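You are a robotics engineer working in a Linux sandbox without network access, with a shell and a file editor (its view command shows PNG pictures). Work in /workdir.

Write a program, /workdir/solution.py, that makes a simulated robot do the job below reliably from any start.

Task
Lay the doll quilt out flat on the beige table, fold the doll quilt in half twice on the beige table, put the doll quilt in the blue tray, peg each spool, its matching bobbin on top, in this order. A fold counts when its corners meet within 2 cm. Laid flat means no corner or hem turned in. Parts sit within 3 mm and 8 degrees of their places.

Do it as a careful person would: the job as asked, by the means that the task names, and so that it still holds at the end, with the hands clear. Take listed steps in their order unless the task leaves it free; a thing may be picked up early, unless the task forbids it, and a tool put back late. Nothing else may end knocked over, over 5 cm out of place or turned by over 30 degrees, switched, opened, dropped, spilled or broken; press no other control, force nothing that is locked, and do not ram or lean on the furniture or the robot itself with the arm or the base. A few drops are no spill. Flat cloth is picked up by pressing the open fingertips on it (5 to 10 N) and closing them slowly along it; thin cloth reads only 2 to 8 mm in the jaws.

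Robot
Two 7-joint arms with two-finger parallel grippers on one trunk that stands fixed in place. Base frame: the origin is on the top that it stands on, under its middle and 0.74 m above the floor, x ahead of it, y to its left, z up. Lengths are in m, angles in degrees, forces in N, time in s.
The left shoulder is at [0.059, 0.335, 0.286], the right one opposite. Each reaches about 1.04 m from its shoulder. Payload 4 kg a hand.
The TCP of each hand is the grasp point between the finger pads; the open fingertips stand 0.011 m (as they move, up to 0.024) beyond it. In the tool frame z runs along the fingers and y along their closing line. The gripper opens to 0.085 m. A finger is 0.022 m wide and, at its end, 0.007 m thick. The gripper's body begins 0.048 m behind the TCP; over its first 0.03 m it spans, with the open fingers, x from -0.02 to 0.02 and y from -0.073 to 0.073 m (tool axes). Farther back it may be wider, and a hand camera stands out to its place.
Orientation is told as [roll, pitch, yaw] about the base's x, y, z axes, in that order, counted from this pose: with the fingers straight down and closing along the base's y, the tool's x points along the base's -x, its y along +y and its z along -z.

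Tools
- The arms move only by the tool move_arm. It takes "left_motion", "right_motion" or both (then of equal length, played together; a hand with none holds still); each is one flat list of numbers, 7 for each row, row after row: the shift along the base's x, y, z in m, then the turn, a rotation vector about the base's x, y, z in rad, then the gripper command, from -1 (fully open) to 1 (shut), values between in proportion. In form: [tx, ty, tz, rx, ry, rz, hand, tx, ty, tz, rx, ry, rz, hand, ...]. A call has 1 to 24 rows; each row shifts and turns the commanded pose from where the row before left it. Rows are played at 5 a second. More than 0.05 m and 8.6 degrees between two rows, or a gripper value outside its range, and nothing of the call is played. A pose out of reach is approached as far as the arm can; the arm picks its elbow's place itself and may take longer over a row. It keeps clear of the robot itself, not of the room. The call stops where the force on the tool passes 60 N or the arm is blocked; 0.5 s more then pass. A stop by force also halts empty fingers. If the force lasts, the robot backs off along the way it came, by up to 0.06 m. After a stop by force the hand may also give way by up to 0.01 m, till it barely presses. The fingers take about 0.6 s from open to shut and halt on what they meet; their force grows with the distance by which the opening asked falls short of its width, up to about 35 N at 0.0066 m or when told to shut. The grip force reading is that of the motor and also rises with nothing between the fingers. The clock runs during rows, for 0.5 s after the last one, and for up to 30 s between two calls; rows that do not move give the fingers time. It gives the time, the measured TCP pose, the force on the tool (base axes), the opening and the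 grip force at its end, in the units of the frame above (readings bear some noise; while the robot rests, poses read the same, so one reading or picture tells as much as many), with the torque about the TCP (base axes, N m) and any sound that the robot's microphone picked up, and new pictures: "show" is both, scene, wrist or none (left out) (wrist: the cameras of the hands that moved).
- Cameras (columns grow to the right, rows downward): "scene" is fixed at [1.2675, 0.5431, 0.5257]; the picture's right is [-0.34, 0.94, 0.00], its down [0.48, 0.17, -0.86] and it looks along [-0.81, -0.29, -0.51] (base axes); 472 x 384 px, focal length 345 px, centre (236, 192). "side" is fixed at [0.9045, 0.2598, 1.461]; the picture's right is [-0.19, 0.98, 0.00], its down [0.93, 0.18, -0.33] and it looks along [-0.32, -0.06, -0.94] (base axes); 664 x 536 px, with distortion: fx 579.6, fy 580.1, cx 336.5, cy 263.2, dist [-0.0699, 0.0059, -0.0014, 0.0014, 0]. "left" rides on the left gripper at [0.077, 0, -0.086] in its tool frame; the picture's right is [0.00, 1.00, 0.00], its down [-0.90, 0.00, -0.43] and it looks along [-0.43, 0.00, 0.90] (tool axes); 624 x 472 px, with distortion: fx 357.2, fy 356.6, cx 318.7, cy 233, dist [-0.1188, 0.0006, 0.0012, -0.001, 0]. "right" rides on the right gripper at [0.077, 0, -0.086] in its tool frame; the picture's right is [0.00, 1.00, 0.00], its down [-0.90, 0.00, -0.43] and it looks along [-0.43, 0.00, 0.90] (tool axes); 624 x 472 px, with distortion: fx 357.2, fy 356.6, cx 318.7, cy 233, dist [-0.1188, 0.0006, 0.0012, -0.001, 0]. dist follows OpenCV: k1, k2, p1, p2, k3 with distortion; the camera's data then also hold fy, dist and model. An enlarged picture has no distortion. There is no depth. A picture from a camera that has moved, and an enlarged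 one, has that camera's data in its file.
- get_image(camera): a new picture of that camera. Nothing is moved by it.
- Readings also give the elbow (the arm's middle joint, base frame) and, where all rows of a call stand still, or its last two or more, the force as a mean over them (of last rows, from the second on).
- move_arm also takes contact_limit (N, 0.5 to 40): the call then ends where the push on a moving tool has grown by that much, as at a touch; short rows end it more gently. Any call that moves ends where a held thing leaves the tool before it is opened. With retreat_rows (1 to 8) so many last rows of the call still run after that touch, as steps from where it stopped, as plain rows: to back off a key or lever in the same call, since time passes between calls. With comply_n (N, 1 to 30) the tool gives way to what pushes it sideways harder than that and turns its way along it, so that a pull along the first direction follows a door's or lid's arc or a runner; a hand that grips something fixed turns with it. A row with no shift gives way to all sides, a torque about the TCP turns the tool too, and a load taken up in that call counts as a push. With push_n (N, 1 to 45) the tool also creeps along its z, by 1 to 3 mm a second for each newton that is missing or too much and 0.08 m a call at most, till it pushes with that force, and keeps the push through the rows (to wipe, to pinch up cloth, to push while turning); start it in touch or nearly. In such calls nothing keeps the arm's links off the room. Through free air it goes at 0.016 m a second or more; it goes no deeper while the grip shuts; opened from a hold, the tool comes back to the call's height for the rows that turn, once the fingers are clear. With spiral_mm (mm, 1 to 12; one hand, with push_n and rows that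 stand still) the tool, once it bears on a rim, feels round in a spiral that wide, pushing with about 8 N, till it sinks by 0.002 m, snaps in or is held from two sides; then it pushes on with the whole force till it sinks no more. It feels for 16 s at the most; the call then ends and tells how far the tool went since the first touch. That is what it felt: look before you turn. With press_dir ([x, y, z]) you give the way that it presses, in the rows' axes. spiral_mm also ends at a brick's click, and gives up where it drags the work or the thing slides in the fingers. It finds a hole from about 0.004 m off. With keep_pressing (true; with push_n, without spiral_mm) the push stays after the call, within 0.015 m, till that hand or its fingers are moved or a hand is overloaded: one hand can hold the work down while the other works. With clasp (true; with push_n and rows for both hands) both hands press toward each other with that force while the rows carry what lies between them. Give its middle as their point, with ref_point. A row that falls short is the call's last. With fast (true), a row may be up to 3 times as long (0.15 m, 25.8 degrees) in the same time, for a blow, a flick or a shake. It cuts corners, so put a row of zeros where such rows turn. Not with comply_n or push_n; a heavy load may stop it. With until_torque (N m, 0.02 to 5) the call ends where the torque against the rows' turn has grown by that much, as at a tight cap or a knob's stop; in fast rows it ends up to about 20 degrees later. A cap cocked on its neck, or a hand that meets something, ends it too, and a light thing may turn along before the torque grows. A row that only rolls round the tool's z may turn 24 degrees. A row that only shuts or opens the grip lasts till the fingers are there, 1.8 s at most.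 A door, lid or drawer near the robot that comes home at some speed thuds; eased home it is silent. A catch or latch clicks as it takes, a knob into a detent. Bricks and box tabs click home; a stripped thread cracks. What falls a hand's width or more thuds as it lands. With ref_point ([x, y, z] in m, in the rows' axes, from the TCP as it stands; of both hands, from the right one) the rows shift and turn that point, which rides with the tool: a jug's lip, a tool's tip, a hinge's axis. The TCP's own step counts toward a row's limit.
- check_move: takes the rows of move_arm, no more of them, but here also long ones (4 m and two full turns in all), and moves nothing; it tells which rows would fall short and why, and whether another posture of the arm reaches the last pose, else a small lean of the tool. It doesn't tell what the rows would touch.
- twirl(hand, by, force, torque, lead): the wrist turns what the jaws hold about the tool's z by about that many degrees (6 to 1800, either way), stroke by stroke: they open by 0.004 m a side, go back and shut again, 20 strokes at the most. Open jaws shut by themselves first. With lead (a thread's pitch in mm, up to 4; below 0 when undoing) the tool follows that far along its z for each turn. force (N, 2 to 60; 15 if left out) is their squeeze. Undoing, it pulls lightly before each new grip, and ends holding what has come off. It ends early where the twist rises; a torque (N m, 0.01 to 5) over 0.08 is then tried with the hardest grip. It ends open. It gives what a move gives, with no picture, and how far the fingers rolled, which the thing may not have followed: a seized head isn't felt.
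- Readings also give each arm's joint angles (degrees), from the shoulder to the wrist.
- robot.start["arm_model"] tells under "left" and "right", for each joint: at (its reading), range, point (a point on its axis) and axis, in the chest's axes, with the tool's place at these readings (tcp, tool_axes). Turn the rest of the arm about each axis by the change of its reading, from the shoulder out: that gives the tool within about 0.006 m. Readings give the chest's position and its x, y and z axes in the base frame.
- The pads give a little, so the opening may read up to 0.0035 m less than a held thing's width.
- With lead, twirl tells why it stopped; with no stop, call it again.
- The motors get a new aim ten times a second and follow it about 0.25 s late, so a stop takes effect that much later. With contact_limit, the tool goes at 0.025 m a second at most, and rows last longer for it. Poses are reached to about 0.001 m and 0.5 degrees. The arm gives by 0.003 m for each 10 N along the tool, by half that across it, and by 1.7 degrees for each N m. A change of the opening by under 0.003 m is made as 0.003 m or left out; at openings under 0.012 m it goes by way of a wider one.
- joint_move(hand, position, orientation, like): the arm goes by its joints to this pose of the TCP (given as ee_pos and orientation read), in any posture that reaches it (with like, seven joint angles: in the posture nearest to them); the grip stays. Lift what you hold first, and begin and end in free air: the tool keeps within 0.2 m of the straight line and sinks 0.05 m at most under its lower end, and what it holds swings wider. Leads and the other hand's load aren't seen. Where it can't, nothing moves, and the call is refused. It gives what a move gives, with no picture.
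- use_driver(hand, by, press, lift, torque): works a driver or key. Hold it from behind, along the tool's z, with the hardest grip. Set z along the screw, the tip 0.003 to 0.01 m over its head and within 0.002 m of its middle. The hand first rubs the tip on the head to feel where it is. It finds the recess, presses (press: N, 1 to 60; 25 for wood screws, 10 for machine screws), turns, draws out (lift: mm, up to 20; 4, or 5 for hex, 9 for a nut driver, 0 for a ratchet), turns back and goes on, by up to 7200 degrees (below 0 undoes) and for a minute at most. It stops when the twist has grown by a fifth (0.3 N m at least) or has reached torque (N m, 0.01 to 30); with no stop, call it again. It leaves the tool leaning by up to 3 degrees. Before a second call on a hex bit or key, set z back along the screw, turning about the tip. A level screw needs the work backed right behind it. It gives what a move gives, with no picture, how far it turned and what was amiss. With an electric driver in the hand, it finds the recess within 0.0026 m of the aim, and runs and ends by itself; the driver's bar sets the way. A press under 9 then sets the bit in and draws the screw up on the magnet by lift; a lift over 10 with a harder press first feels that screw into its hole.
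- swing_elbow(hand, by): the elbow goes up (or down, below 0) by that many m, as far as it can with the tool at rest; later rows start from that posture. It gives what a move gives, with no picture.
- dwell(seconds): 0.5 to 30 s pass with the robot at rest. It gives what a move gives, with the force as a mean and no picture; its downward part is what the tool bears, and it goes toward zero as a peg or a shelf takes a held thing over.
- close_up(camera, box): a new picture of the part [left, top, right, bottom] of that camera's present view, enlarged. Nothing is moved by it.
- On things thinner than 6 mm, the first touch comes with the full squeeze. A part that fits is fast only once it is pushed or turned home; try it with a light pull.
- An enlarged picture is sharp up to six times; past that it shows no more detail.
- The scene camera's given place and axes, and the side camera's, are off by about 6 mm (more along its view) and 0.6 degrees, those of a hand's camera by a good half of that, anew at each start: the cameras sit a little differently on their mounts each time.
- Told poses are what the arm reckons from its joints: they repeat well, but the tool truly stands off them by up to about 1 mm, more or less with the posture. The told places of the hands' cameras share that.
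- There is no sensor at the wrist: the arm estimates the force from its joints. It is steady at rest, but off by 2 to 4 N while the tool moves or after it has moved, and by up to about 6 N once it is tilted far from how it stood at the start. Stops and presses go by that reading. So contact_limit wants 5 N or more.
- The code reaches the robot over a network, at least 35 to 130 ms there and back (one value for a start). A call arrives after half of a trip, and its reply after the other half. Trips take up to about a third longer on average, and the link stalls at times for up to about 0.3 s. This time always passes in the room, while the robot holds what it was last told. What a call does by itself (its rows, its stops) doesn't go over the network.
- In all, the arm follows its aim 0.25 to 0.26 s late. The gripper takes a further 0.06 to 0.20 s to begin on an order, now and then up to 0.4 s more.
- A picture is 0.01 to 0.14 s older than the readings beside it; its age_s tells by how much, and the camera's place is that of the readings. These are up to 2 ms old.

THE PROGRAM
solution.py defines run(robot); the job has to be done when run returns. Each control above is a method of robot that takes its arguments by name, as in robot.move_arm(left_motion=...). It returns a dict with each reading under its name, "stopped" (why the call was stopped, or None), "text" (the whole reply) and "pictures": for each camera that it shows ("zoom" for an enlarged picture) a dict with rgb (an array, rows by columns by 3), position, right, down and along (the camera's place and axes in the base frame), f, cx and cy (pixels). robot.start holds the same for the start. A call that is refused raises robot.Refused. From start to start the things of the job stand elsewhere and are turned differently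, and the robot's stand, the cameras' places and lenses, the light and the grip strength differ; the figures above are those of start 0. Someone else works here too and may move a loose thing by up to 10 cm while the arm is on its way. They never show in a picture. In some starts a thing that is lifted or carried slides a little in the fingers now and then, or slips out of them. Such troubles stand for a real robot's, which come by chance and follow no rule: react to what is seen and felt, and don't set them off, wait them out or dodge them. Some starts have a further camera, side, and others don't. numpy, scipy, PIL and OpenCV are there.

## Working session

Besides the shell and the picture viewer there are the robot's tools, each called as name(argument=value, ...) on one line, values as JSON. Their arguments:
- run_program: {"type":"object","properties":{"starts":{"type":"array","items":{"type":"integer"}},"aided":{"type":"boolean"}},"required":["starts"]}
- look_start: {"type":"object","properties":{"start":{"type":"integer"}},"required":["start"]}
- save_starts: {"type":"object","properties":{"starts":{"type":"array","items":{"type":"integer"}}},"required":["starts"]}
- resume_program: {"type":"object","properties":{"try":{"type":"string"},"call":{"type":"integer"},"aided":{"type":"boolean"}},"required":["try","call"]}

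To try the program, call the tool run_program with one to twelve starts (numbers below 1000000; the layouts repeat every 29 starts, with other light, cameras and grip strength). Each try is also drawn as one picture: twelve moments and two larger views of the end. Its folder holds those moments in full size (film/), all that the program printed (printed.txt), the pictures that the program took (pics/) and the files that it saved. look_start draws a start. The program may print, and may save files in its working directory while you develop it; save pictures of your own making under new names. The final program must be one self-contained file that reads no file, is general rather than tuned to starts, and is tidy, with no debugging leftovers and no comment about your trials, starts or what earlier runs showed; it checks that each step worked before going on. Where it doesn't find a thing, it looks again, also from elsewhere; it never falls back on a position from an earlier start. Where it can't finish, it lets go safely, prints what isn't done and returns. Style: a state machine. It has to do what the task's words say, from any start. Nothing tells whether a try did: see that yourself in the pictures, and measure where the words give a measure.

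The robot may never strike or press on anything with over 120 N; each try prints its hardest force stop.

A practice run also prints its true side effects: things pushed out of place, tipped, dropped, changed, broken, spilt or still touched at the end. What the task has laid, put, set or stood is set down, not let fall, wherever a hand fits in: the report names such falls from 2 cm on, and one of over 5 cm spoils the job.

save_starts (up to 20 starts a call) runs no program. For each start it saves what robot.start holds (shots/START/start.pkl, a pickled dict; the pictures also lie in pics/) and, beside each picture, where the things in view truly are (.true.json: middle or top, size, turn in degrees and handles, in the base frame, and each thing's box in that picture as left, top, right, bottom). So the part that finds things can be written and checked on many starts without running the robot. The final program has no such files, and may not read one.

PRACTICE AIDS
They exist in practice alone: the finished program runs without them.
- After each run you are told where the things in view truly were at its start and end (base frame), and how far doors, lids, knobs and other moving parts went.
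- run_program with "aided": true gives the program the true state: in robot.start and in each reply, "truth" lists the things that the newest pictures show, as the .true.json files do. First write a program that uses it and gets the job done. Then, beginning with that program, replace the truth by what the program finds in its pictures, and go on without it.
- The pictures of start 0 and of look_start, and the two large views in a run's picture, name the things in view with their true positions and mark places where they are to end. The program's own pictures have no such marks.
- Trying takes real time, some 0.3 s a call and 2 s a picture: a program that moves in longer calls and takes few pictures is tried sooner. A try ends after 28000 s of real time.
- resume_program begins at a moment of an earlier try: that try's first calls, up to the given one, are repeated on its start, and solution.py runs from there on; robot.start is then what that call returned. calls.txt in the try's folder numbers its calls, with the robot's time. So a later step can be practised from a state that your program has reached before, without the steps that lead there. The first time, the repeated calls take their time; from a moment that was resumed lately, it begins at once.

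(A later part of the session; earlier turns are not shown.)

View /workdir/view/a.png

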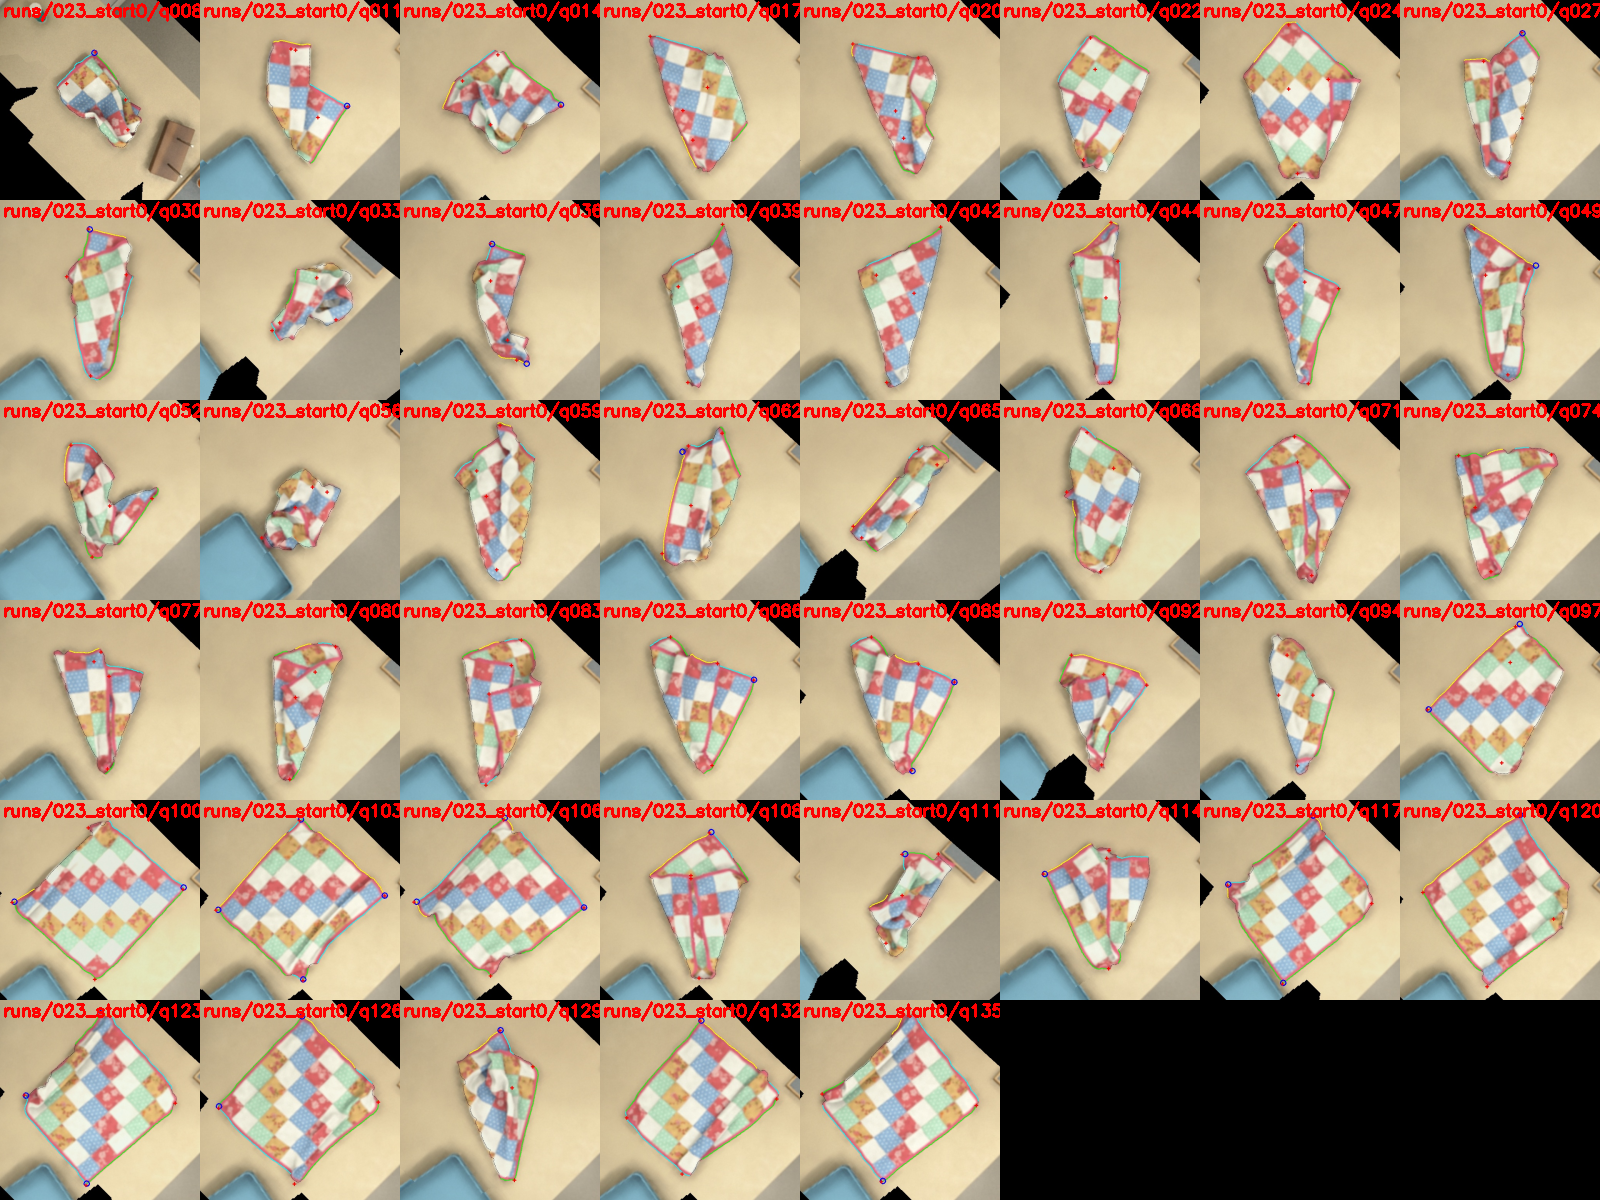

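```bash
cd /workdir; wc -l src/*.py; cat src/a_core.py src/d_quilt.py
```

```text
  270 src/a_core.py
  212 src/b_vision.py
  166 src/c_things.py
  143 src/d_quilt.py
   69 src/e_scene.py
  284 src/f_cloth.py
  259 src/g_parts.py
  187 src/h_job.py
 1590 total
"""Lay out the doll quilt, fold it twice, put it in the tray, then peg the spools and bobbins.

Lengths are in metres and angles in degrees, in the robot's base frame. A hand's pose is its
TCP, a yaw, and a tilt: the level vector along which the fingers lean off straight down. The
hand's camera sits on the side opposite to the yaw's direction.
"""
from contextlib import suppress
from dataclasses import dataclass
from enum import Enum

import cv2
import numpy as np
from scipy import ndimage
from scipy.spatial import cKDTree
from scipy.spatial.transform import Rotation

HANDS = ("left", "right")
SHOULDER = {"left": np.array([0.06, 0.33, 0.286]), "right": np.array([0.06, -0.33, 0.286])}
PARKING = {"left": np.array([0.46, 0.53, 0.25]), "right": np.array([0.46, -0.36, 0.25])}
ROOM_BEHIND = {"left": 0.025, "right": 0.1}
UPPER_ARM, FOREARM, WRIST_TO_TCP = 0.421, 0.314, 0.309
FULL_GAP = 0.085
CAMERA_IN_TOOL = np.array([0.077, 0.0, -0.086])
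CAMERA_PITCH = 25.5
FINGER_OUTLINE = np.array([[0.0081, 0.050, 0.011], [0.0081, 0.043, 0.011],
                           [-0.0115, 0.043, 0.011], [-0.0115, 0.043, -0.015]])

# The table that carries the robot: U runs along it, V across it away from its front edge.
TABLE_YAW = 45.0
U = np.array([np.cos(np.radians(TABLE_YAW)), np.sin(np.radians(TABLE_YAW))])
V = np.array([-U[1], U[0]])
TABLE_U, TABLE_V = (-0.53, 0.89), (-0.464, 0.336)
TABLE_RGB = np.array([198.0, 180.0, 143.0])


class Mishap(Exception):
    """A step went wrong; the hands let go and the step is tried afresh."""


# ---------------------------------------------------------------------------- geometry

def norm(v):
    return float(np.linalg.norm(v))


def unit(v):
    return np.asarray(v, float) / max(norm(v), 1e-9)


def heading(v):
    return float(np.degrees(np.arctan2(v[1], v[0])))


def along(angle):
    return np.array([np.cos(np.radians(angle)), np.sin(np.radians(angle))])


def across(v):
    return np.array([-v[1], v[0]])


def wrap(angle):
    return (angle + 180.0) % 360.0 - 180.0


def at(xy, z):
    return np.array([xy[0], xy[1], z], float)


def on_table(points, margin=0.0):
    u, v = points[..., :2] @ U, points[..., :2] @ V
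    return ((u > TABLE_U[0] + margin) & (u < TABLE_U[1] - margin)
            & (v > TABLE_V[0] + margin) & (v < TABLE_V[1] - margin))


@dataclass
class Rect:
    centre: np.ndarray
    angle: float
    size: tuple

    @property
    def axes(self):
        return np.array([along(self.angle), along(self.angle + 90)])

    def distance(self, points):
        """Distance of points from the outline, below zero inside."""
        over = abs((points[..., :2] - self.centre) @ self.axes.T) - np.array(self.size) / 2
        return np.linalg.norm(np.maximum(over, 0), axis=-1) + np.minimum(over.max(-1), 0)

    def grid(self, step):
        a, b = (np.linspace(-s / 2, s / 2, int(s / step) + 2) for s in self.size)
        return self.centre + np.stack(np.meshgrid(a, b), -1).reshape(-1, 2) @ self.axes

    def rim(self, step):
        points = self.grid(step)
        return points[self.distance(points) > -step / 4]


# ---------------------------------------------------------------------------- arms

def tool_axes(yaw, tilt=(0.0, 0.0)):
    lean = Rotation.from_rotvec(np.radians([tilt[1], -tilt[0], 0.0]))
    return (lean * Rotation.from_euler("z", yaw, degrees=True)).as_matrix() @ np.diag([-1.0, 1.0, -1.0])


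def leaning(yaw, lean):
    """The tilt that turns the hand about its closing line, bringing the camera over the tips."""
    return -lean * along(yaw)


def easy_yaw(hand, xy):
    """The yaw that leaves the last joint in the middle of its range."""
    return heading(np.asarray(xy)[:2] - SHOULDER[hand][:2]) + 180.0


def in_reach(hand, p, yaw, tilt):
    """Whether the arm takes this pose with its elbow up and room left in its joints."""
    fingers = tool_axes(yaw, tilt)[:, 2]
    wrist = p - WRIST_TO_TCP * fingers - SHOULDER[hand]
    far, out = norm(wrist), norm(wrist[:2])
    if not 0.27 < far < 0.712 or out < 0.2 or abs(wrap(yaw - easy_yaw(hand, p))) > 150:
        return False
    slope = np.arctan2(wrist[2], out) - np.arccos((far**2 + FOREARM**2 - UPPER_ARM**2) / (2 * far * FOREARM))
    forearm = at(unit(wrist[:2]) * np.cos(slope), np.sin(slope))
    elbow_out = out - FOREARM * np.cos(slope)
    return bool(forearm @ fingers > np.cos(np.radians(106)) and elbow_out > -ROOM_BEHIND[hand])


def reaching_tilt(hand, p):
    """The least lean, away from the shoulder or toward it, that brings p within reach."""
    yaw = easy_yaw(hand, p)
    for lean in sorted(range(-30, 60), key=abs):
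        if in_reach(hand, p, yaw, leaning(yaw, lean)):
            return leaning(yaw, lean)
    return leaning(yaw, 45.0)


def tip_reach(gap):
    """How far the fingertips stand beyond the TCP."""
    return float(np.interp(gap, [0.0, 0.04, 0.06, 0.08, FULL_GAP], [0.0245, 0.024, 0.0205, 0.014, 0.011]))


def hand_boxes(gap):
    """The hand as boxes (middle, half size) in the tool frame; the fingers come first."""
    tip, half = tip_reach(gap), gap / 2
    boxes = []
    for side in (-1, 1):
        boxes += [((0, side * (half + 0.004), tip - 0.007), (0.011, 0.004, 0.007)),
                  ((0, side * (half + 0.008), tip - 0.026), (0.011, 0.008, 0.012)),
                  ((0, side * (half + 0.012), tip - 0.050), (0.018, 0.020, 0.012))]
    boxes += [((0, 0, -0.066), (0.02, 0.052 + half / 2, 0.018)),
              ((0, 0, -0.19), (0.045, 0.05, 0.11)),
              ((0.072, 0, -0.105), (0.028, 0.045, 0.022))]
    return np.array(boxes, float)


def clearance(p, axes, gap, points):
    """The least distance between the hand in this pose and any of the points."""
    if not len(points):
        return 1.0
    boxes = hand_boxes(gap)
    over = abs(((points - p) @ axes)[:, None] - boxes[:, 0]) - boxes[:, 1]
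    return float((np.linalg.norm(np.maximum(over, 0), axis=-1) + np.minimum(over.max(-1), 0)).min())


def grip_command(gap):
    return float(np.clip(1 - 2 * gap / FULL_GAP, -1, 1))


class Arms:
    """Moves the two hands through way points and keeps their latest readings."""

    def __init__(self, robot):
        self.robot = robot
        self.read = robot.start
        self.grip = {h: grip_command(self.gap(h)) for h in HANDS}

    def pos(self, hand):
        return np.array(self.read[hand + "_ee_pos"], float)

    def axes(self, hand):
        turn = Rotation.from_euler("xyz", self.read[hand + "_orientation"], degrees=True)
        return turn.as_matrix() @ tool_axes(0.0)

    def gap(self, hand):
        return self.read[hand + "_finger_gap"]

    def joints(self, hand):
        return self.read[hand + "_joint angles"]

    def pose(self, hand):
        """[x, y, z, yaw, tilt x, tilt y], the yaw counted as the last joint is wound."""
        p, axes = self.pos(hand), self.axes(hand)
        tilt = unit(axes[:2, 2]) * np.degrees(np.arccos(np.clip(-axes[2, 2], -1, 1)))
        yaw = heading((tool_axes(0.0) @ tool_axes(0.0, tilt).T @ axes)[:, 1]) - 90
        wound = easy_yaw(hand, p) + self.joints(hand)[6] * (-1 if hand == "left" else 1)
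        return np.array([*p, wound + wrap(yaw - wound), *tilt])

    def play(self, rows, may_stop=False, **options):
        """Plays rows for one hand or both; tells whether they were cut short."""
        for first in range(0, len(next(iter(rows.values()))), 24):
            part = {h: np.array(r[first:first + 24], float) for h, r in rows.items()}
            self.read = self.robot.move_arm(**{h + "_motion": r.ravel().tolist() for h, r in part.items()}, **options)
            self.grip.update({h: r[-1, 6] for h, r in part.items()})
            if self.read["stopped"]:
                if may_stop or "contact_limit" in options:
                    return True
                raise Mishap(self.read["stopped"])
        return False

    def move(self, ways, step=0.045, **options):
        """Takes hands through way points: dicts with any of p, yaw, tilt and gap.

        What a way point leaves out stays as it is; the tilt "reach" is the least that serves.
        """
        now = {h: self.pose(h) for h in ways}
        axes = {h: self.axes(h) for h in ways}
        grip = dict(self.grip)
        rows = {h: [] for h in ways}
        for leg in zip(*ways.values()):
            change, count = {}, 1
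            for hand, way in zip(ways, leg):
                p = np.array(way.get("p", now[hand][:3]), float)
                middle = easy_yaw(hand, p)
                yaw = middle + wrap(way["yaw"] - middle) if "yaw" in way else now[hand][3]
                tilt = way.get("tilt", now[hand][4:])
                tilt = reaching_tilt(hand, p) if isinstance(tilt, str) else tilt
                change[hand] = np.array([*p, yaw, *tilt]) - now[hand]
                if "gap" in way:
                    grip[hand] = grip_command(way["gap"])
                count = max(count, int(np.ceil(norm(change[hand][:3]) / step - 1e-6)),
                            int(np.ceil(norm(change[hand][3:]) / 7.7)))
            for hand in ways:
                for _ in range(count):
                    now[hand] = now[hand] + change[hand] / count
                    turned = tool_axes(now[hand][3], now[hand][4:])
                    turn = Rotation.from_matrix(turned @ axes[hand].T).as_rotvec()
                    rows[hand].append([*change[hand][:3] / count, *turn, grip[hand]])
                    axes[hand] = turned
        return self.play(rows, **options)

    def go(self, hand, *ways, **options):
        return self.move({hand: ways}, **options)

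    def travel(self, hand, p, yaw, tilt, height=0.15, **way):
        """Goes to a pose by rising first, swinging round the shoulder no lower than height, then sinking."""
        start, ways = self.pose(hand), []
        if norm(start[:2] - p[:2]) > 0.02 and start[2] < height - 0.01:
            start[2] = height
            ways.append(dict(p=start[:3]))
        middle = easy_yaw(hand, p)
        end = np.array([*p[:2], max(p[2], height), middle + wrap(yaw - middle), *tilt])
        radii = [norm(q[:2] - SHOULDER[hand][:2]) for q in (start, end)]
        for t in np.linspace(0, 1, 2 + int(abs(middle - easy_yaw(hand, start)) / 20))[1:]:
            q = start + t * (end - start)
            q[:2] = SHOULDER[hand][:2] + unit(q[:2] - SHOULDER[hand][:2]) * np.interp(t, [0, 1], radii)
            ways.append(dict(p=q[:3], yaw=q[3], tilt=q[4:], **way))
        if p[2] < height:
            ways.append(dict(p=p))
        self.go(hand, *ways)

    def park(self, hand):
        """Takes a hand out of the other one's way and out of its pictures."""
        p = PARKING[hand]
        if norm(self.pos(hand) - p) > 0.08:
            self.travel(hand, p, TABLE_YAW + 180, (0.0, 0.0), gap=FULL_GAP)

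    def set_gap(self, hands, gap):
        self.move({h: [dict(gap=gap)] * 3 for h in hands})


# ---------------------------------------------------------------------------- the quilt's shape

QUILT_SIDE, QUILT_TOP = 0.335, 0.003
OUTLINE_STEP = 0.002


@dataclass
class Hem:
    """A stretch of binding on the outline, running counterclockwise, and which ends are corners."""
    points: np.ndarray
    corner_ends: tuple

    @property
    def length(self):
        return (len(self.points) - 1) * OUTLINE_STEP

    def spot(self, distance):
        """The point that far along, and the direction into the cloth there."""
        i = int(np.clip(round(distance / OUTLINE_STEP), 0, len(self.points) - 1))
        near = self.points[max(i - 7, 2):min(i + 8, len(self.points) - 2)]
        return self.points[i], across(unit(near[-1] - near[0]))


class Quilt:
    """The quilt as seen from above: its outline, its hems on the outline, and its own corners."""

    def __init__(self, plan, mask, binding):
        self.plan, self.mask, self.binding = plan, mask, binding
        self.area = mask.sum() * plan.step**2
        self.centre = plan.points[mask][:, :2].mean(0)
        contours, _ = cv2.findContours(mask.astype(np.uint8), cv2.RETR_EXTERNAL, cv2.CHAIN_APPROX_NONE)
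        rim = ndimage.gaussian_filter1d(plan.xy(max(contours, key=len)[::-1, 0]), 1.5, axis=0, mode="wrap")
        walked = np.r_[0, np.cumsum(np.linalg.norm(np.diff(rim, axis=0), axis=1))]
        self.outline = np.stack([np.interp(np.arange(0, walked[-1], OUTLINE_STEP), walked, c) for c in rim.T], 1)
        ahead, behind = (self.direction(*span) for span in ((0, 8), (-8, 0)))
        self.turn = np.degrees(np.angle(ahead / behind))
        inward = self.direction(-3, 3) * 1j
        self.inward = np.c_[inward.real, inward.imag]
        self.hidden = self.outline[~self.probe(plan.seen, -0.007)]
        bound = np.sum([self.probe(binding, depth) for depth in np.arange(0.001, 0.0075, 0.001)], 0) > 1
        self.is_hem = ndimage.median_filter(bound & self.probe(plan.seen, -0.007), 7, mode="wrap")
        sharp = (abs(self.turn) > 40) & (abs(self.turn) == ndimage.maximum_filter1d(abs(self.turn), 13, mode="wrap"))
        between_hems = ndimage.uniform_filter1d(self.is_hem * 1.0, 25, mode="wrap") > 0.9
        self.corners = np.flatnonzero(sharp & between_hems & (self.turn > 60) & (self.turn < 125))
        self.hems = self.split_hems(np.flatnonzero(sharp | ~self.is_hem))

    def direction(self, start, end):
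        """The outline's direction between two offsets from each of its points, as complex numbers."""
        chord = (np.roll(self.outline, -end, 0) - np.roll(self.outline, -start, 0)) @ [1, 1j] + 1e-9
        return chord / abs(chord)

    def probe(self, mask, depth):
        return sample(mask.astype(np.float32), self.plan.pixel(self.outline + depth * self.inward)) > 0.5

    def inward_at(self, index):
        """The direction from a point of the outline toward the bulk of the cloth near it."""
        near = self.plan.points[self.mask][:, :2] - self.outline[index]
        return unit(near[np.linalg.norm(near, axis=1) < 0.045].mean(0))

    def covers(self, xy):
        return sample(self.mask.astype(np.float32), self.plan.pixel(xy)) > 0.5

    def middle_along(self, xy, direction):
        """How far along a direction the middle of the cloth lies from xy."""
        steps = np.arange(-0.12, 0.12, 0.001)
        covered = steps[self.covers(xy + steps[:, None] * direction)]
        return float(covered.mean()) if len(covered) else 0.0

    def split_hems(self, breaks):
        count = len(self.outline)
        return [Hem(self.outline[np.arange(a, b + 1) % count], (a in self.corners, b % count in self.corners))
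                for a, b in zip(breaks, np.r_[breaks[1:], breaks[:1] + count]) if (b - a) * OUTLINE_STEP > 0.03]

    @property
    def box(self):
        """The least rectangle round it, its first axis the one nearer to the table's length."""
        middle, size, angle = cv2.minAreaRect(self.outline.astype(np.float32) * 1000)
        turns = int(np.round((TABLE_YAW - angle) / 90))
        return Rect(np.array(middle) / 1000, angle + 90 * turns, tuple(np.roll(size, turns) / 1000))

    @property
    def flat(self):
        """Whether all four corners and hems lie out at their full length."""
        corners = self.outline[self.corners]
        sides = np.linalg.norm(corners - np.roll(corners, 1, 0), axis=1)
        return bool(len(corners) == 4 and sides.min() > QUILT_SIDE - 0.016
                    and self.is_hem.mean() > 0.95 and self.area > 0.95 * QUILT_SIDE**2)

    def folded(self, times):
        """Whether it is a full rectangle of the size that so many even folds leave."""
        long, short = sorted(self.box.size, reverse=True)
        half = QUILT_SIDE / 2
        longest, shortest = (QUILT_SIDE + 0.014, half + 0.009) if times == 1 else (half + PAR.get('tol', 0.018), half + 0.009)
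        return bool(longest - 0.03 < long < longest and half - 0.014 < short < shortest and self.area > 0.88 * long * short)

    def drift(self, view, xy):
        """How far the cloth round xy lies from where this plan has it, by a closer view.

        None if the view doesn't show the same cloth there.
        """
        close = view.plan(xy, 0.05, QUILT_TOP, 0.001)
        before = sample(self.plan.rgb, self.plan.pixel(View.grid(xy, 0.064, QUILT_TOP, 0.001)))
        before, now = (cv2.GaussianBlur(chroma(rgb), (0, 0), 1.5) for rgb in (before, close.rgb))
        seen = morph(close.seen, cv2.MORPH_ERODE, 3)
        misfit = cv2.matchTemplate(before, now, cv2.TM_SQDIFF, mask=seen.astype(np.uint8)) / max(seen.sum(), 1)
        misfit = cv2.resize(misfit, None, fx=5, fy=5, interpolation=cv2.INTER_CUBIC)
        least, _, pixel, _ = cv2.minMaxLoc(misfit)
        drift = ((misfit.shape[0] - 1) / 2 - np.array(pixel)) * 0.0002
        log('drift', drift.round(4), round(least / now[seen].var(0).sum(), 2))  #DBG
        return drift if least < 0.45 * now[seen].var(0).sum() and abs(drift).max() < 0.013 else None

    def still_at(self, view, xy):
        """Whether a closer view has cloth and bare table round xy about where this plan has."""
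        close = view.plan(xy, 0.05, QUILT_TOP, 0.002)
        return (cloth_like(close.rgb) == self.covers(close.points))[close.seen].mean() > 0.75


def cloth_like(rgb):
    return np.linalg.norm(chroma(rgb) - chroma(TABLE_RGB), axis=-1) > 0.03


def find_quilt(views, near, scene):
    """The quilt in a plan pieced together from these views, or None."""
    points = View.grid(near, 0.4, QUILT_TOP, 0.001)
    plan = Plan(points, np.zeros(points.shape, np.float32), np.zeros(points.shape[:2], bool), 0.001)
    other = np.zeros_like(plan.seen)
    for view in views:
        new = view.sees(points) & ~plan.seen
        plan.rgb[new] = view.colours(points[new])
        plan.seen |= new
        other[new] = scene.shows_things(view, points[new], plan.rgb[new])
    rgb = cv2.GaussianBlur(plan.rgb, (0, 0), 1.0)
    h, s, _ = hsv(rgb)
    usable = morph(plan.seen, cv2.MORPH_ERODE, 2) & on_table(points, 0.004) & ~other
    binding = (abs(wrap(h + 13)) < 9.5) & (s > 0.38) & usable
    cloth = ndimage.binary_fill_holes(morph(cloth_like(rgb) & usable, cv2.MORPH_CLOSE, 2))
    labels, count = ndimage.label(morph(cloth, cv2.MORPH_OPEN, 2))
    votes = np.bincount(labels[binding], minlength=count + 2)[1:]
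    if votes.max() < 150:
        return None
    return Quilt(plan, morph(labels == 1 + votes.argmax(), cv2.MORPH_ERODE, 2), binding)
```

```bash
cd /workdir; cat src/f_cloth.py
```

```text
# ---------------------------------------------------------------------------- handling the quilt

@dataclass
class Pinch:
    """Where open fingertips press on the cloth, and how the hand shifts while they close."""
    xy: np.ndarray
    yaw: float
    width: float
    lean: float = 0.0
    shift: tuple = (0.0, 0.0)


def splay(span):
    """The lean of each hand that keeps the wrists apart when the tips are this close."""
    return {"left": np.interp(span, [0.13, 0.22], [-8.0, 0.0]), "right": np.interp(span, [0.13, 0.22], [10.0, 0.0])}


def pair(middle, z, direction, span, trail=None):
    """Way points for both hands, side by side with the left one toward the direction.

    trail is a further tilt for both; without it hands that are far apart lean as their reach asks.
    """
    ways = {}
    for hand, side in zip(HANDS, (1, -1)):
        tilt = leaning(direction + 180, splay(span)[hand]) + (0.0 if trail is None else trail)
        ways[hand] = dict(p=at(middle + side * span / 2 * along(direction), z), yaw=direction + 180,
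                          tilt="reach" if trail is None and span > 0.22 else tilt)
    return ways


class QuiltHandler:
    """Looks at, spreads, folds and carries the quilt.

    Cloth is always lifted clear and then drawn over the table as it is lowered, so that it
    comes to lie straight behind the hands.
    """

    HELD_GAP = 0.0009
    PACKET_SPAN = 0.128

    def __init__(self, arms, eyes, scene):
        self.arms, self.eyes, self.scene = arms, eyes, scene
        self.area = None
        self.untouched = False

    def look(self):
        """Finds the quilt's whole outline from above, with more pictures where one doesn't do."""
        scene = self.scene
        near = self.area.centre if scene.quilt is None else scene.quilt.centre
        spots = [self.area.centre + u * U + v * V for u, v in ((0, 0), (0.27, 0.1), (-0.3, -0.05), (0.27, -0.12))]
        hand = "left" if near @ U > self.area.centre @ U + 0.12 or near @ U < self.area.centre @ U - 0.15 else "right"
        aim, views = near, []
        for _ in range(5):
            self.arms.park(HANDS[hand == "left"])
            offset, height = (0.11, 0.51) if hand == "right" else (0.0, 0.42)
            views.append(self.eyes.look_down(hand, aim - offset * U, height, TABLE_YAW + 180))
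            scene.note_furniture(views[-1])
            quilt = find_quilt(views, near, scene)
            if quilt is not None and not len(quilt.hidden):
                scene.quilt, self.untouched = quilt, True
                show(quilt)  #DBG
                return quilt
            if quilt is None:
                hand, near, views = "left", spots[0], []
                spots.append(spots.pop(0))
            aim = near if quilt is None else 0.7 * quilt.hidden[len(quilt.hidden) // 2] + 0.3 * quilt.centre
        raise Mishap("the whole quilt doesn't show")

    def feasible(self, pinches):
        """Gives each pinch the least lean that its hand can take there; tells whether all have one."""
        obstacles = self.scene.obstacles(cloth=False)
        for hand, pinch in pinches.items():
            for lean in sorted(pinch.lean + np.arange(-30, 31, 2), key=lambda lean: abs(lean - pinch.lean)):
                tilt = leaning(pinch.yaw, lean)
                if (all(in_reach(hand, at(pinch.xy, z), pinch.yaw, tilt) for z in (0.02, 0.12))
                        and clearance(at(pinch.xy, 0.022), tool_axes(pinch.yaw, tilt), pinch.width, obstacles) > 0.005):
                    pinch.lean = lean
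                    break
            else:
                return False
        return True

    def pinch(self, pinches, quilt):
        """Presses the open fingertips on the cloth and closes them along it."""
        arms, self.untouched = self.arms, False
        ways = {h: [dict(p=at(p.xy, 0.10), yaw=p.yaw, tilt=leaning(p.yaw, p.lean), gap=p.width)] for h, p in pinches.items()}
        if len(pinches) == 2:
            apart = pinches["left"].xy - pinches["right"].xy
            aside = unit(apart) * max(0.32 - norm(apart), 0.0) / 2
            for hand, side in zip(HANDS, (1, -1)):
                ways[hand].insert(0, dict(ways[hand][0], p=at(pinches[hand].xy + side * aside, 0.17)))
        else:
            (hand, only), = pinches.items()
            arms.park(HANDS[hand == "left"])
            ways[hand].insert(0, dict(ways[hand][0], p=at(only.xy, 0.17)))
        arms.move(ways)
        for hand, pinch in pinches.items():
            if norm(arms.pos(hand) - at(pinch.xy, 0.10)) > 0.006:
                raise Mishap("the %s hand doesn't get to the quilt" % hand)
            drift = quilt.drift(self.eyes.look(hand), pinch.xy)
            if drift is not None:
                pinch.xy = pinch.xy + drift
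            elif not quilt.still_at(self.eyes.last, pinch.xy):
                raise Mishap("the quilt has moved")
        arms.move({h: [dict(p=at(p.xy, 0.036), yaw=p.yaw, tilt=leaning(p.yaw, p.lean))] for h, p in pinches.items()})
        arms.move({h: [dict(p=at(p.xy, 0.005))] for h, p in pinches.items()}, step=0.005, contact_limit=6)
        mark('touch', arms)  #DBG
        arms.play({h: [[*np.divide(p.shift, 4), 0, 0, 0, 0, grip] for grip in np.linspace(arms.grip[h], 1, 5)[1:]]
                   + [[0, 0, 0, 0, 0, 0, 1]] for h, p in pinches.items()}, push_n=PAR.get('push', 7))
        mark('closed', arms)  #DBG
        self.check_grip(pinches)

    def check_grip(self, hands):
        for hand in hands:
            if self.arms.gap(hand) < self.HELD_GAP:
                raise Mishap("the %s hand has no cloth" % hand)

    def carry(self, pairs, step=0.045):
        self.arms.move({h: [ways[h] for ways in pairs] for h in HANDS}, step=step)
        mark('carried', self.arms)  #DBG
        self.check_grip(HANDS)

    def held_pair(self):
        """The middle between the hands, and the direction and distance from the right one to the left."""
        left, right = (self.arms.pos(h)[:2] for h in HANDS)
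        return (left + right) / 2, heading(left - right), norm(left - right)

    def release(self, hands, gap, forward=(0.0, 0.0)):
        """Opens the fingers and draws them out of the cloth, the two hands away from each other."""
        arms = self.arms
        ways = {h: [dict(gap=gap)] * 3 + [dict(p=at(arms.pos(h)[:2] + forward, z)) for z in (0.075, 0.14)] for h in hands}
        if len(hands) == 2:
            middle, direction, span = self.held_pair()
            for hand, way in pair(middle + forward, 0.2, direction, max(span, 0.32)).items():
                ways[hand].append(dict(p=way["p"], tilt="reach"))
        arms.move(ways)
        mark('released', arms)  #DBG

    def put_down(self):
        """After a mishap, lowers whatever cloth is still held onto the work area and lets go."""
        arms = self.arms
        shut = [h for h in HANDS if arms.grip[h] > 0.99]
        holding = [h for h in shut if arms.gap(h) >= self.HELD_GAP and arms.pos(h)[2] > 0.05]
        if holding:
            shift = self.area.centre - np.mean([arms.pos(h)[:2] for h in holding], 0)
            arms.move({h: [dict(p=at(arms.pos(h), max(arms.pos(h)[2], 0.33)), tilt="reach"),
                           dict(p=at(arms.pos(h)[:2] + shift + 0.08 * V, 0.33), tilt="reach"),
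                           dict(p=at(arms.pos(h)[:2] + shift - 0.1 * V, 0.05), tilt="reach")] for h in shut}, may_stop=True)
            self.scene.quilt = None
        if shut:
            self.release(shut, 0.04)

    def drape(self, quilt, skip):
        """Lifts the quilt by a corner, or the likeliest thing to one, and draws it out along its diagonal."""
        arms, hand = self.arms, "left"
        merit = (np.minimum(quilt.turn, 90) / 90 + quilt.is_hem + 4 * np.linalg.norm(quilt.outline - quilt.centre, axis=1))
        merit[quilt.corners] += 1
        choices = []
        for i in np.argsort(-merit):
            if len(choices) <= skip and all(norm(quilt.outline[i] - c.xy) > 0.05 for c in choices):
                inward = quilt.inward_at(i)
                options = [Pinch(quilt.outline[i] + 0.02 * inward, heading(inward) + turn, 0.06) for turn in (90, -90)]
                choices += [p for p in options if self.feasible({hand: p})][:1]
        if not choices:
            raise Mishap("no edge of the quilt is in reach")
        self.pinch({hand: choices[-1]}, quilt)
        forward = -unit(self.area.axes.sum(0))
        ways = [dict(p=at(self.area.centre + d * forward, z), yaw=heading(forward) - 90, tilt="reach")
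                for d, z in ((-0.28, 0.48), (-0.23, 0.34), (0.12, 0.07), (0.21, 0.04))]
        arms.go(hand, dict(p=at(arms.pos(hand), 0.12)), dict(p=at((arms.pos(hand)[:2] + quilt.centre) / 2, 0.36), tilt="reach"), ways[0])
        mark('hanging', arms)  #DBG
        self.check_grip([hand])
        arms.go(hand, *ways[1:], step=0.035)
        self.release([hand], 0.05)
        self.scene.quilt = None

    def hem_pinches(self, hem):
        """Pinches near the two ends of a hem and the length of cloth between them, or None."""
        insets = [0.018 if corner else 0.028 for corner in hem.corner_ends]
        for give in ((0, 0), (0.03, 0), (0, 0.03), (0.06, 0), (0, 0.06)):
            first, last = insets[0] + give[0], hem.length - insets[1] - give[1]
            ends = [hem.spot(first), hem.spot(last)]
            if norm(ends[0][0] - ends[1][0]) < 0.125:
                continue
            order = 1 if abs(wrap(heading(ends[0][0] - ends[1][0]) - TABLE_YAW - 35)) < 90 else -1
            apart = ends[::order][0][0] - ends[::order][1][0]
            pinches = {h: Pinch(xy + 0.029 * inward, heading(order * -across(inward)), 0.05,
                                splay(norm(apart))[h], 0.025 * inward) for h, (xy, inward) in zip(HANDS, ends[::order])}
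            if self.feasible(pinches):
                span = min(last - first - 0.003, norm(apart) + 0.04, QUILT_SIDE - 0.039)
                slack = QUILT_SIDE - 0.036 - span
                known = np.array(hem.corner_ends[::order]) & (np.array(give[::order]) == 0)
                return pinches, span, slack / 2 * (int(known[0]) - int(known[1])), order
        return None

    def spread(self, quilt):
        """Lifts the quilt by its longest free hem and lays it down square; tells whether there was one."""
        grasps = [grasp for hem in quilt.hems if hem.length > 0.16 for grasp in [self.hem_pinches(hem)] if grasp]
        if not grasps:
            return False
        pinches, span, off_centre, order = max(grasps, key=lambda grasp: grasp[1] + 0.01 * (grasp[3] < 0))
        log('spread', round(span, 3), round(off_centre, 3), order, pinches)  #DBG
        self.pinch(pinches, quilt)
        arms, side = self.arms, self.area.axes[0]
        middle, direction, apart = self.held_pair()
        forward = order * across(side)
        centre = self.area.centre + off_centre * side
        extra = 0.1 * (QUILT_SIDE - 0.039 - span)
        arms.move({h: [dict(p=at(arms.pos(h), 0.12))] for h in HANDS})
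        self.carry([pair((middle + quilt.centre) / 2, 0.3, direction, apart),
                    pair(centre - 0.08 * forward, 0.37 + extra, (direction + self.area.angle) / 2, apart),
                    pair(centre - 0.16 * forward, 0.37 + extra, self.area.angle, span)])
        self.carry([pair(centre + d * forward, z, self.area.angle, span) for d, z in
                    ((-0.22, 0.34), (-0.19, 0.29), (0.02, 0.10), (0.11, 0.07), (0.075, 0.033))], step=0.03)
        arms.move({h: [dict(p=at(arms.pos(h), 0.015))] for h in HANDS}, step=0.005, contact_limit=5)
        arms.play({h: [[*(0.058 * forward + outward * 0.011 * side) / 4, 0, 0, 0, 0, grip]
                       for grip in np.linspace(1, grip_command(0.05), 5)[1:]] for h, outward in zip(HANDS, (1, -1))}, push_n=5)
        self.release(HANDS, 0.05)
        self.scene.quilt = None
        return True

    def middle_line(self, quilt, direction, span, width):
        """Pinches on the line through the middle of the quilt's box, or None if out of reach."""
        pinches = {h: Pinch(way["p"][:2], way["yaw"], width, splay(span)[h])
                   for h, way in pair(quilt.box.centre, 0.0, direction, span).items()}
        return pinches if self.feasible(pinches) else None

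    def fold_once(self, quilt):
        """Lifts the flat quilt along its middle and lays the two halves down on each other."""
        pinches = self.middle_line(quilt, quilt.box.angle, quilt.box.size[0] - 0.035, 0.05)
        if pinches is None:
            return False
        self.pinch(pinches, quilt)
        middle, direction, span = self.held_pair()
        centre, forward = self.area.centre, self.area.axes[1]
        self.carry([pair(middle, 0.05, direction, span), pair(middle - 0.04 * forward, 0.2, direction, span)]
                   + [pair(centre + d * forward, z, self.area.angle, span) for d, z in
                      ((-0.10, 0.20), (-0.07, 0.15), (0.04, 0.05), (0.08, 0.035))], step=0.03)
        self.release(HANDS, 0.05)
        self.scene.quilt = None
        return True

    def fold_twice(self, quilt):
        """Does the same across the folded strip, the fingers trailing as they lay it down."""
        box = quilt.box
        pinches = self.middle_line(quilt, box.angle + 90 * (box.size[0] > box.size[1]), self.PACKET_SPAN, PAR.get('w2', 0.06))
        if pinches is None:
            return False
        self.pinch(pinches, quilt)
        middle, direction, span = self.held_pair()
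        centre, angle, forward = self.area.centre, self.area.angle, -self.area.axes[1]
        self.carry([pair(middle, 0.05, direction, span), pair(middle, 0.22, direction, span)]
                   + [pair(middle + t * (centre - 0.14 * forward - middle), 0.22, direction + t * (angle - direction), span)
                      for t in (1 / 3, 2 / 3, 1)], step=0.04)
        self.carry([pair(centre + d * forward, z, angle, span, -35 * forward) for d, z in
                    ((-0.14, 0.19), (-0.09, 0.15), (0.0, 0.065), (0.03, 0.055), (0.04, 0.04))], step=0.03)
        self.release(HANDS, 0.03, 0.05 * forward)
        self.scene.quilt = None
        return True

    def stow(self, quilt):
        """Lifts the packet by its second fold and lays it into the tray, square with the walls."""
        box, tray = quilt.box, self.scene.tray
        edge = box.centre - box.axes[1] * (box.size[1] / 2 - 0.012)
        edge = edge + box.axes[0] * quilt.middle_along(edge, box.axes[0])
        pinches = {h: Pinch(way["p"][:2], way["yaw"], 0.05, splay(self.PACKET_SPAN)[h])
                   for h, way in pair(edge, 0.0, box.angle, self.PACKET_SPAN).items()}
        if not self.feasible(pinches):
            return False
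        self.pinch(pinches, quilt)
        middle, direction, span = self.held_pair()
        square = (tray.angle - TABLE_YAW + 45) % 90 - 45
        angle = TABLE_YAW + 90 + np.clip(square, -PAR.get('sq', 20), PAR.get('sq', 20))
        forward = along(angle - 90)
        start = tray.centre - 0.07 * forward
        self.carry([pair(middle, 0.05, direction, span), pair(middle + 0.1 * box.axes[1], 0.23, direction, span)]
                   + [pair(middle + 0.1 * box.axes[1] + t * (start - middle - 0.1 * box.axes[1]), 0.24, direction + t * (angle - direction),
                           span, -35 * t**2 * along(direction + t * (angle - direction) - 90)) for t in (1 / 3, 2 / 3, 1)], step=0.04)
        self.carry([pair(tray.centre + d * forward, z, angle, span, -lean * forward) for d, z, lean in
                    ((-0.07, 0.19, 35), (-0.04, 0.155, 30), (0.05, 0.07, 20), (0.07, 0.047, 15))], step=0.03)
        self.release(HANDS, 0.035)
        return True
```

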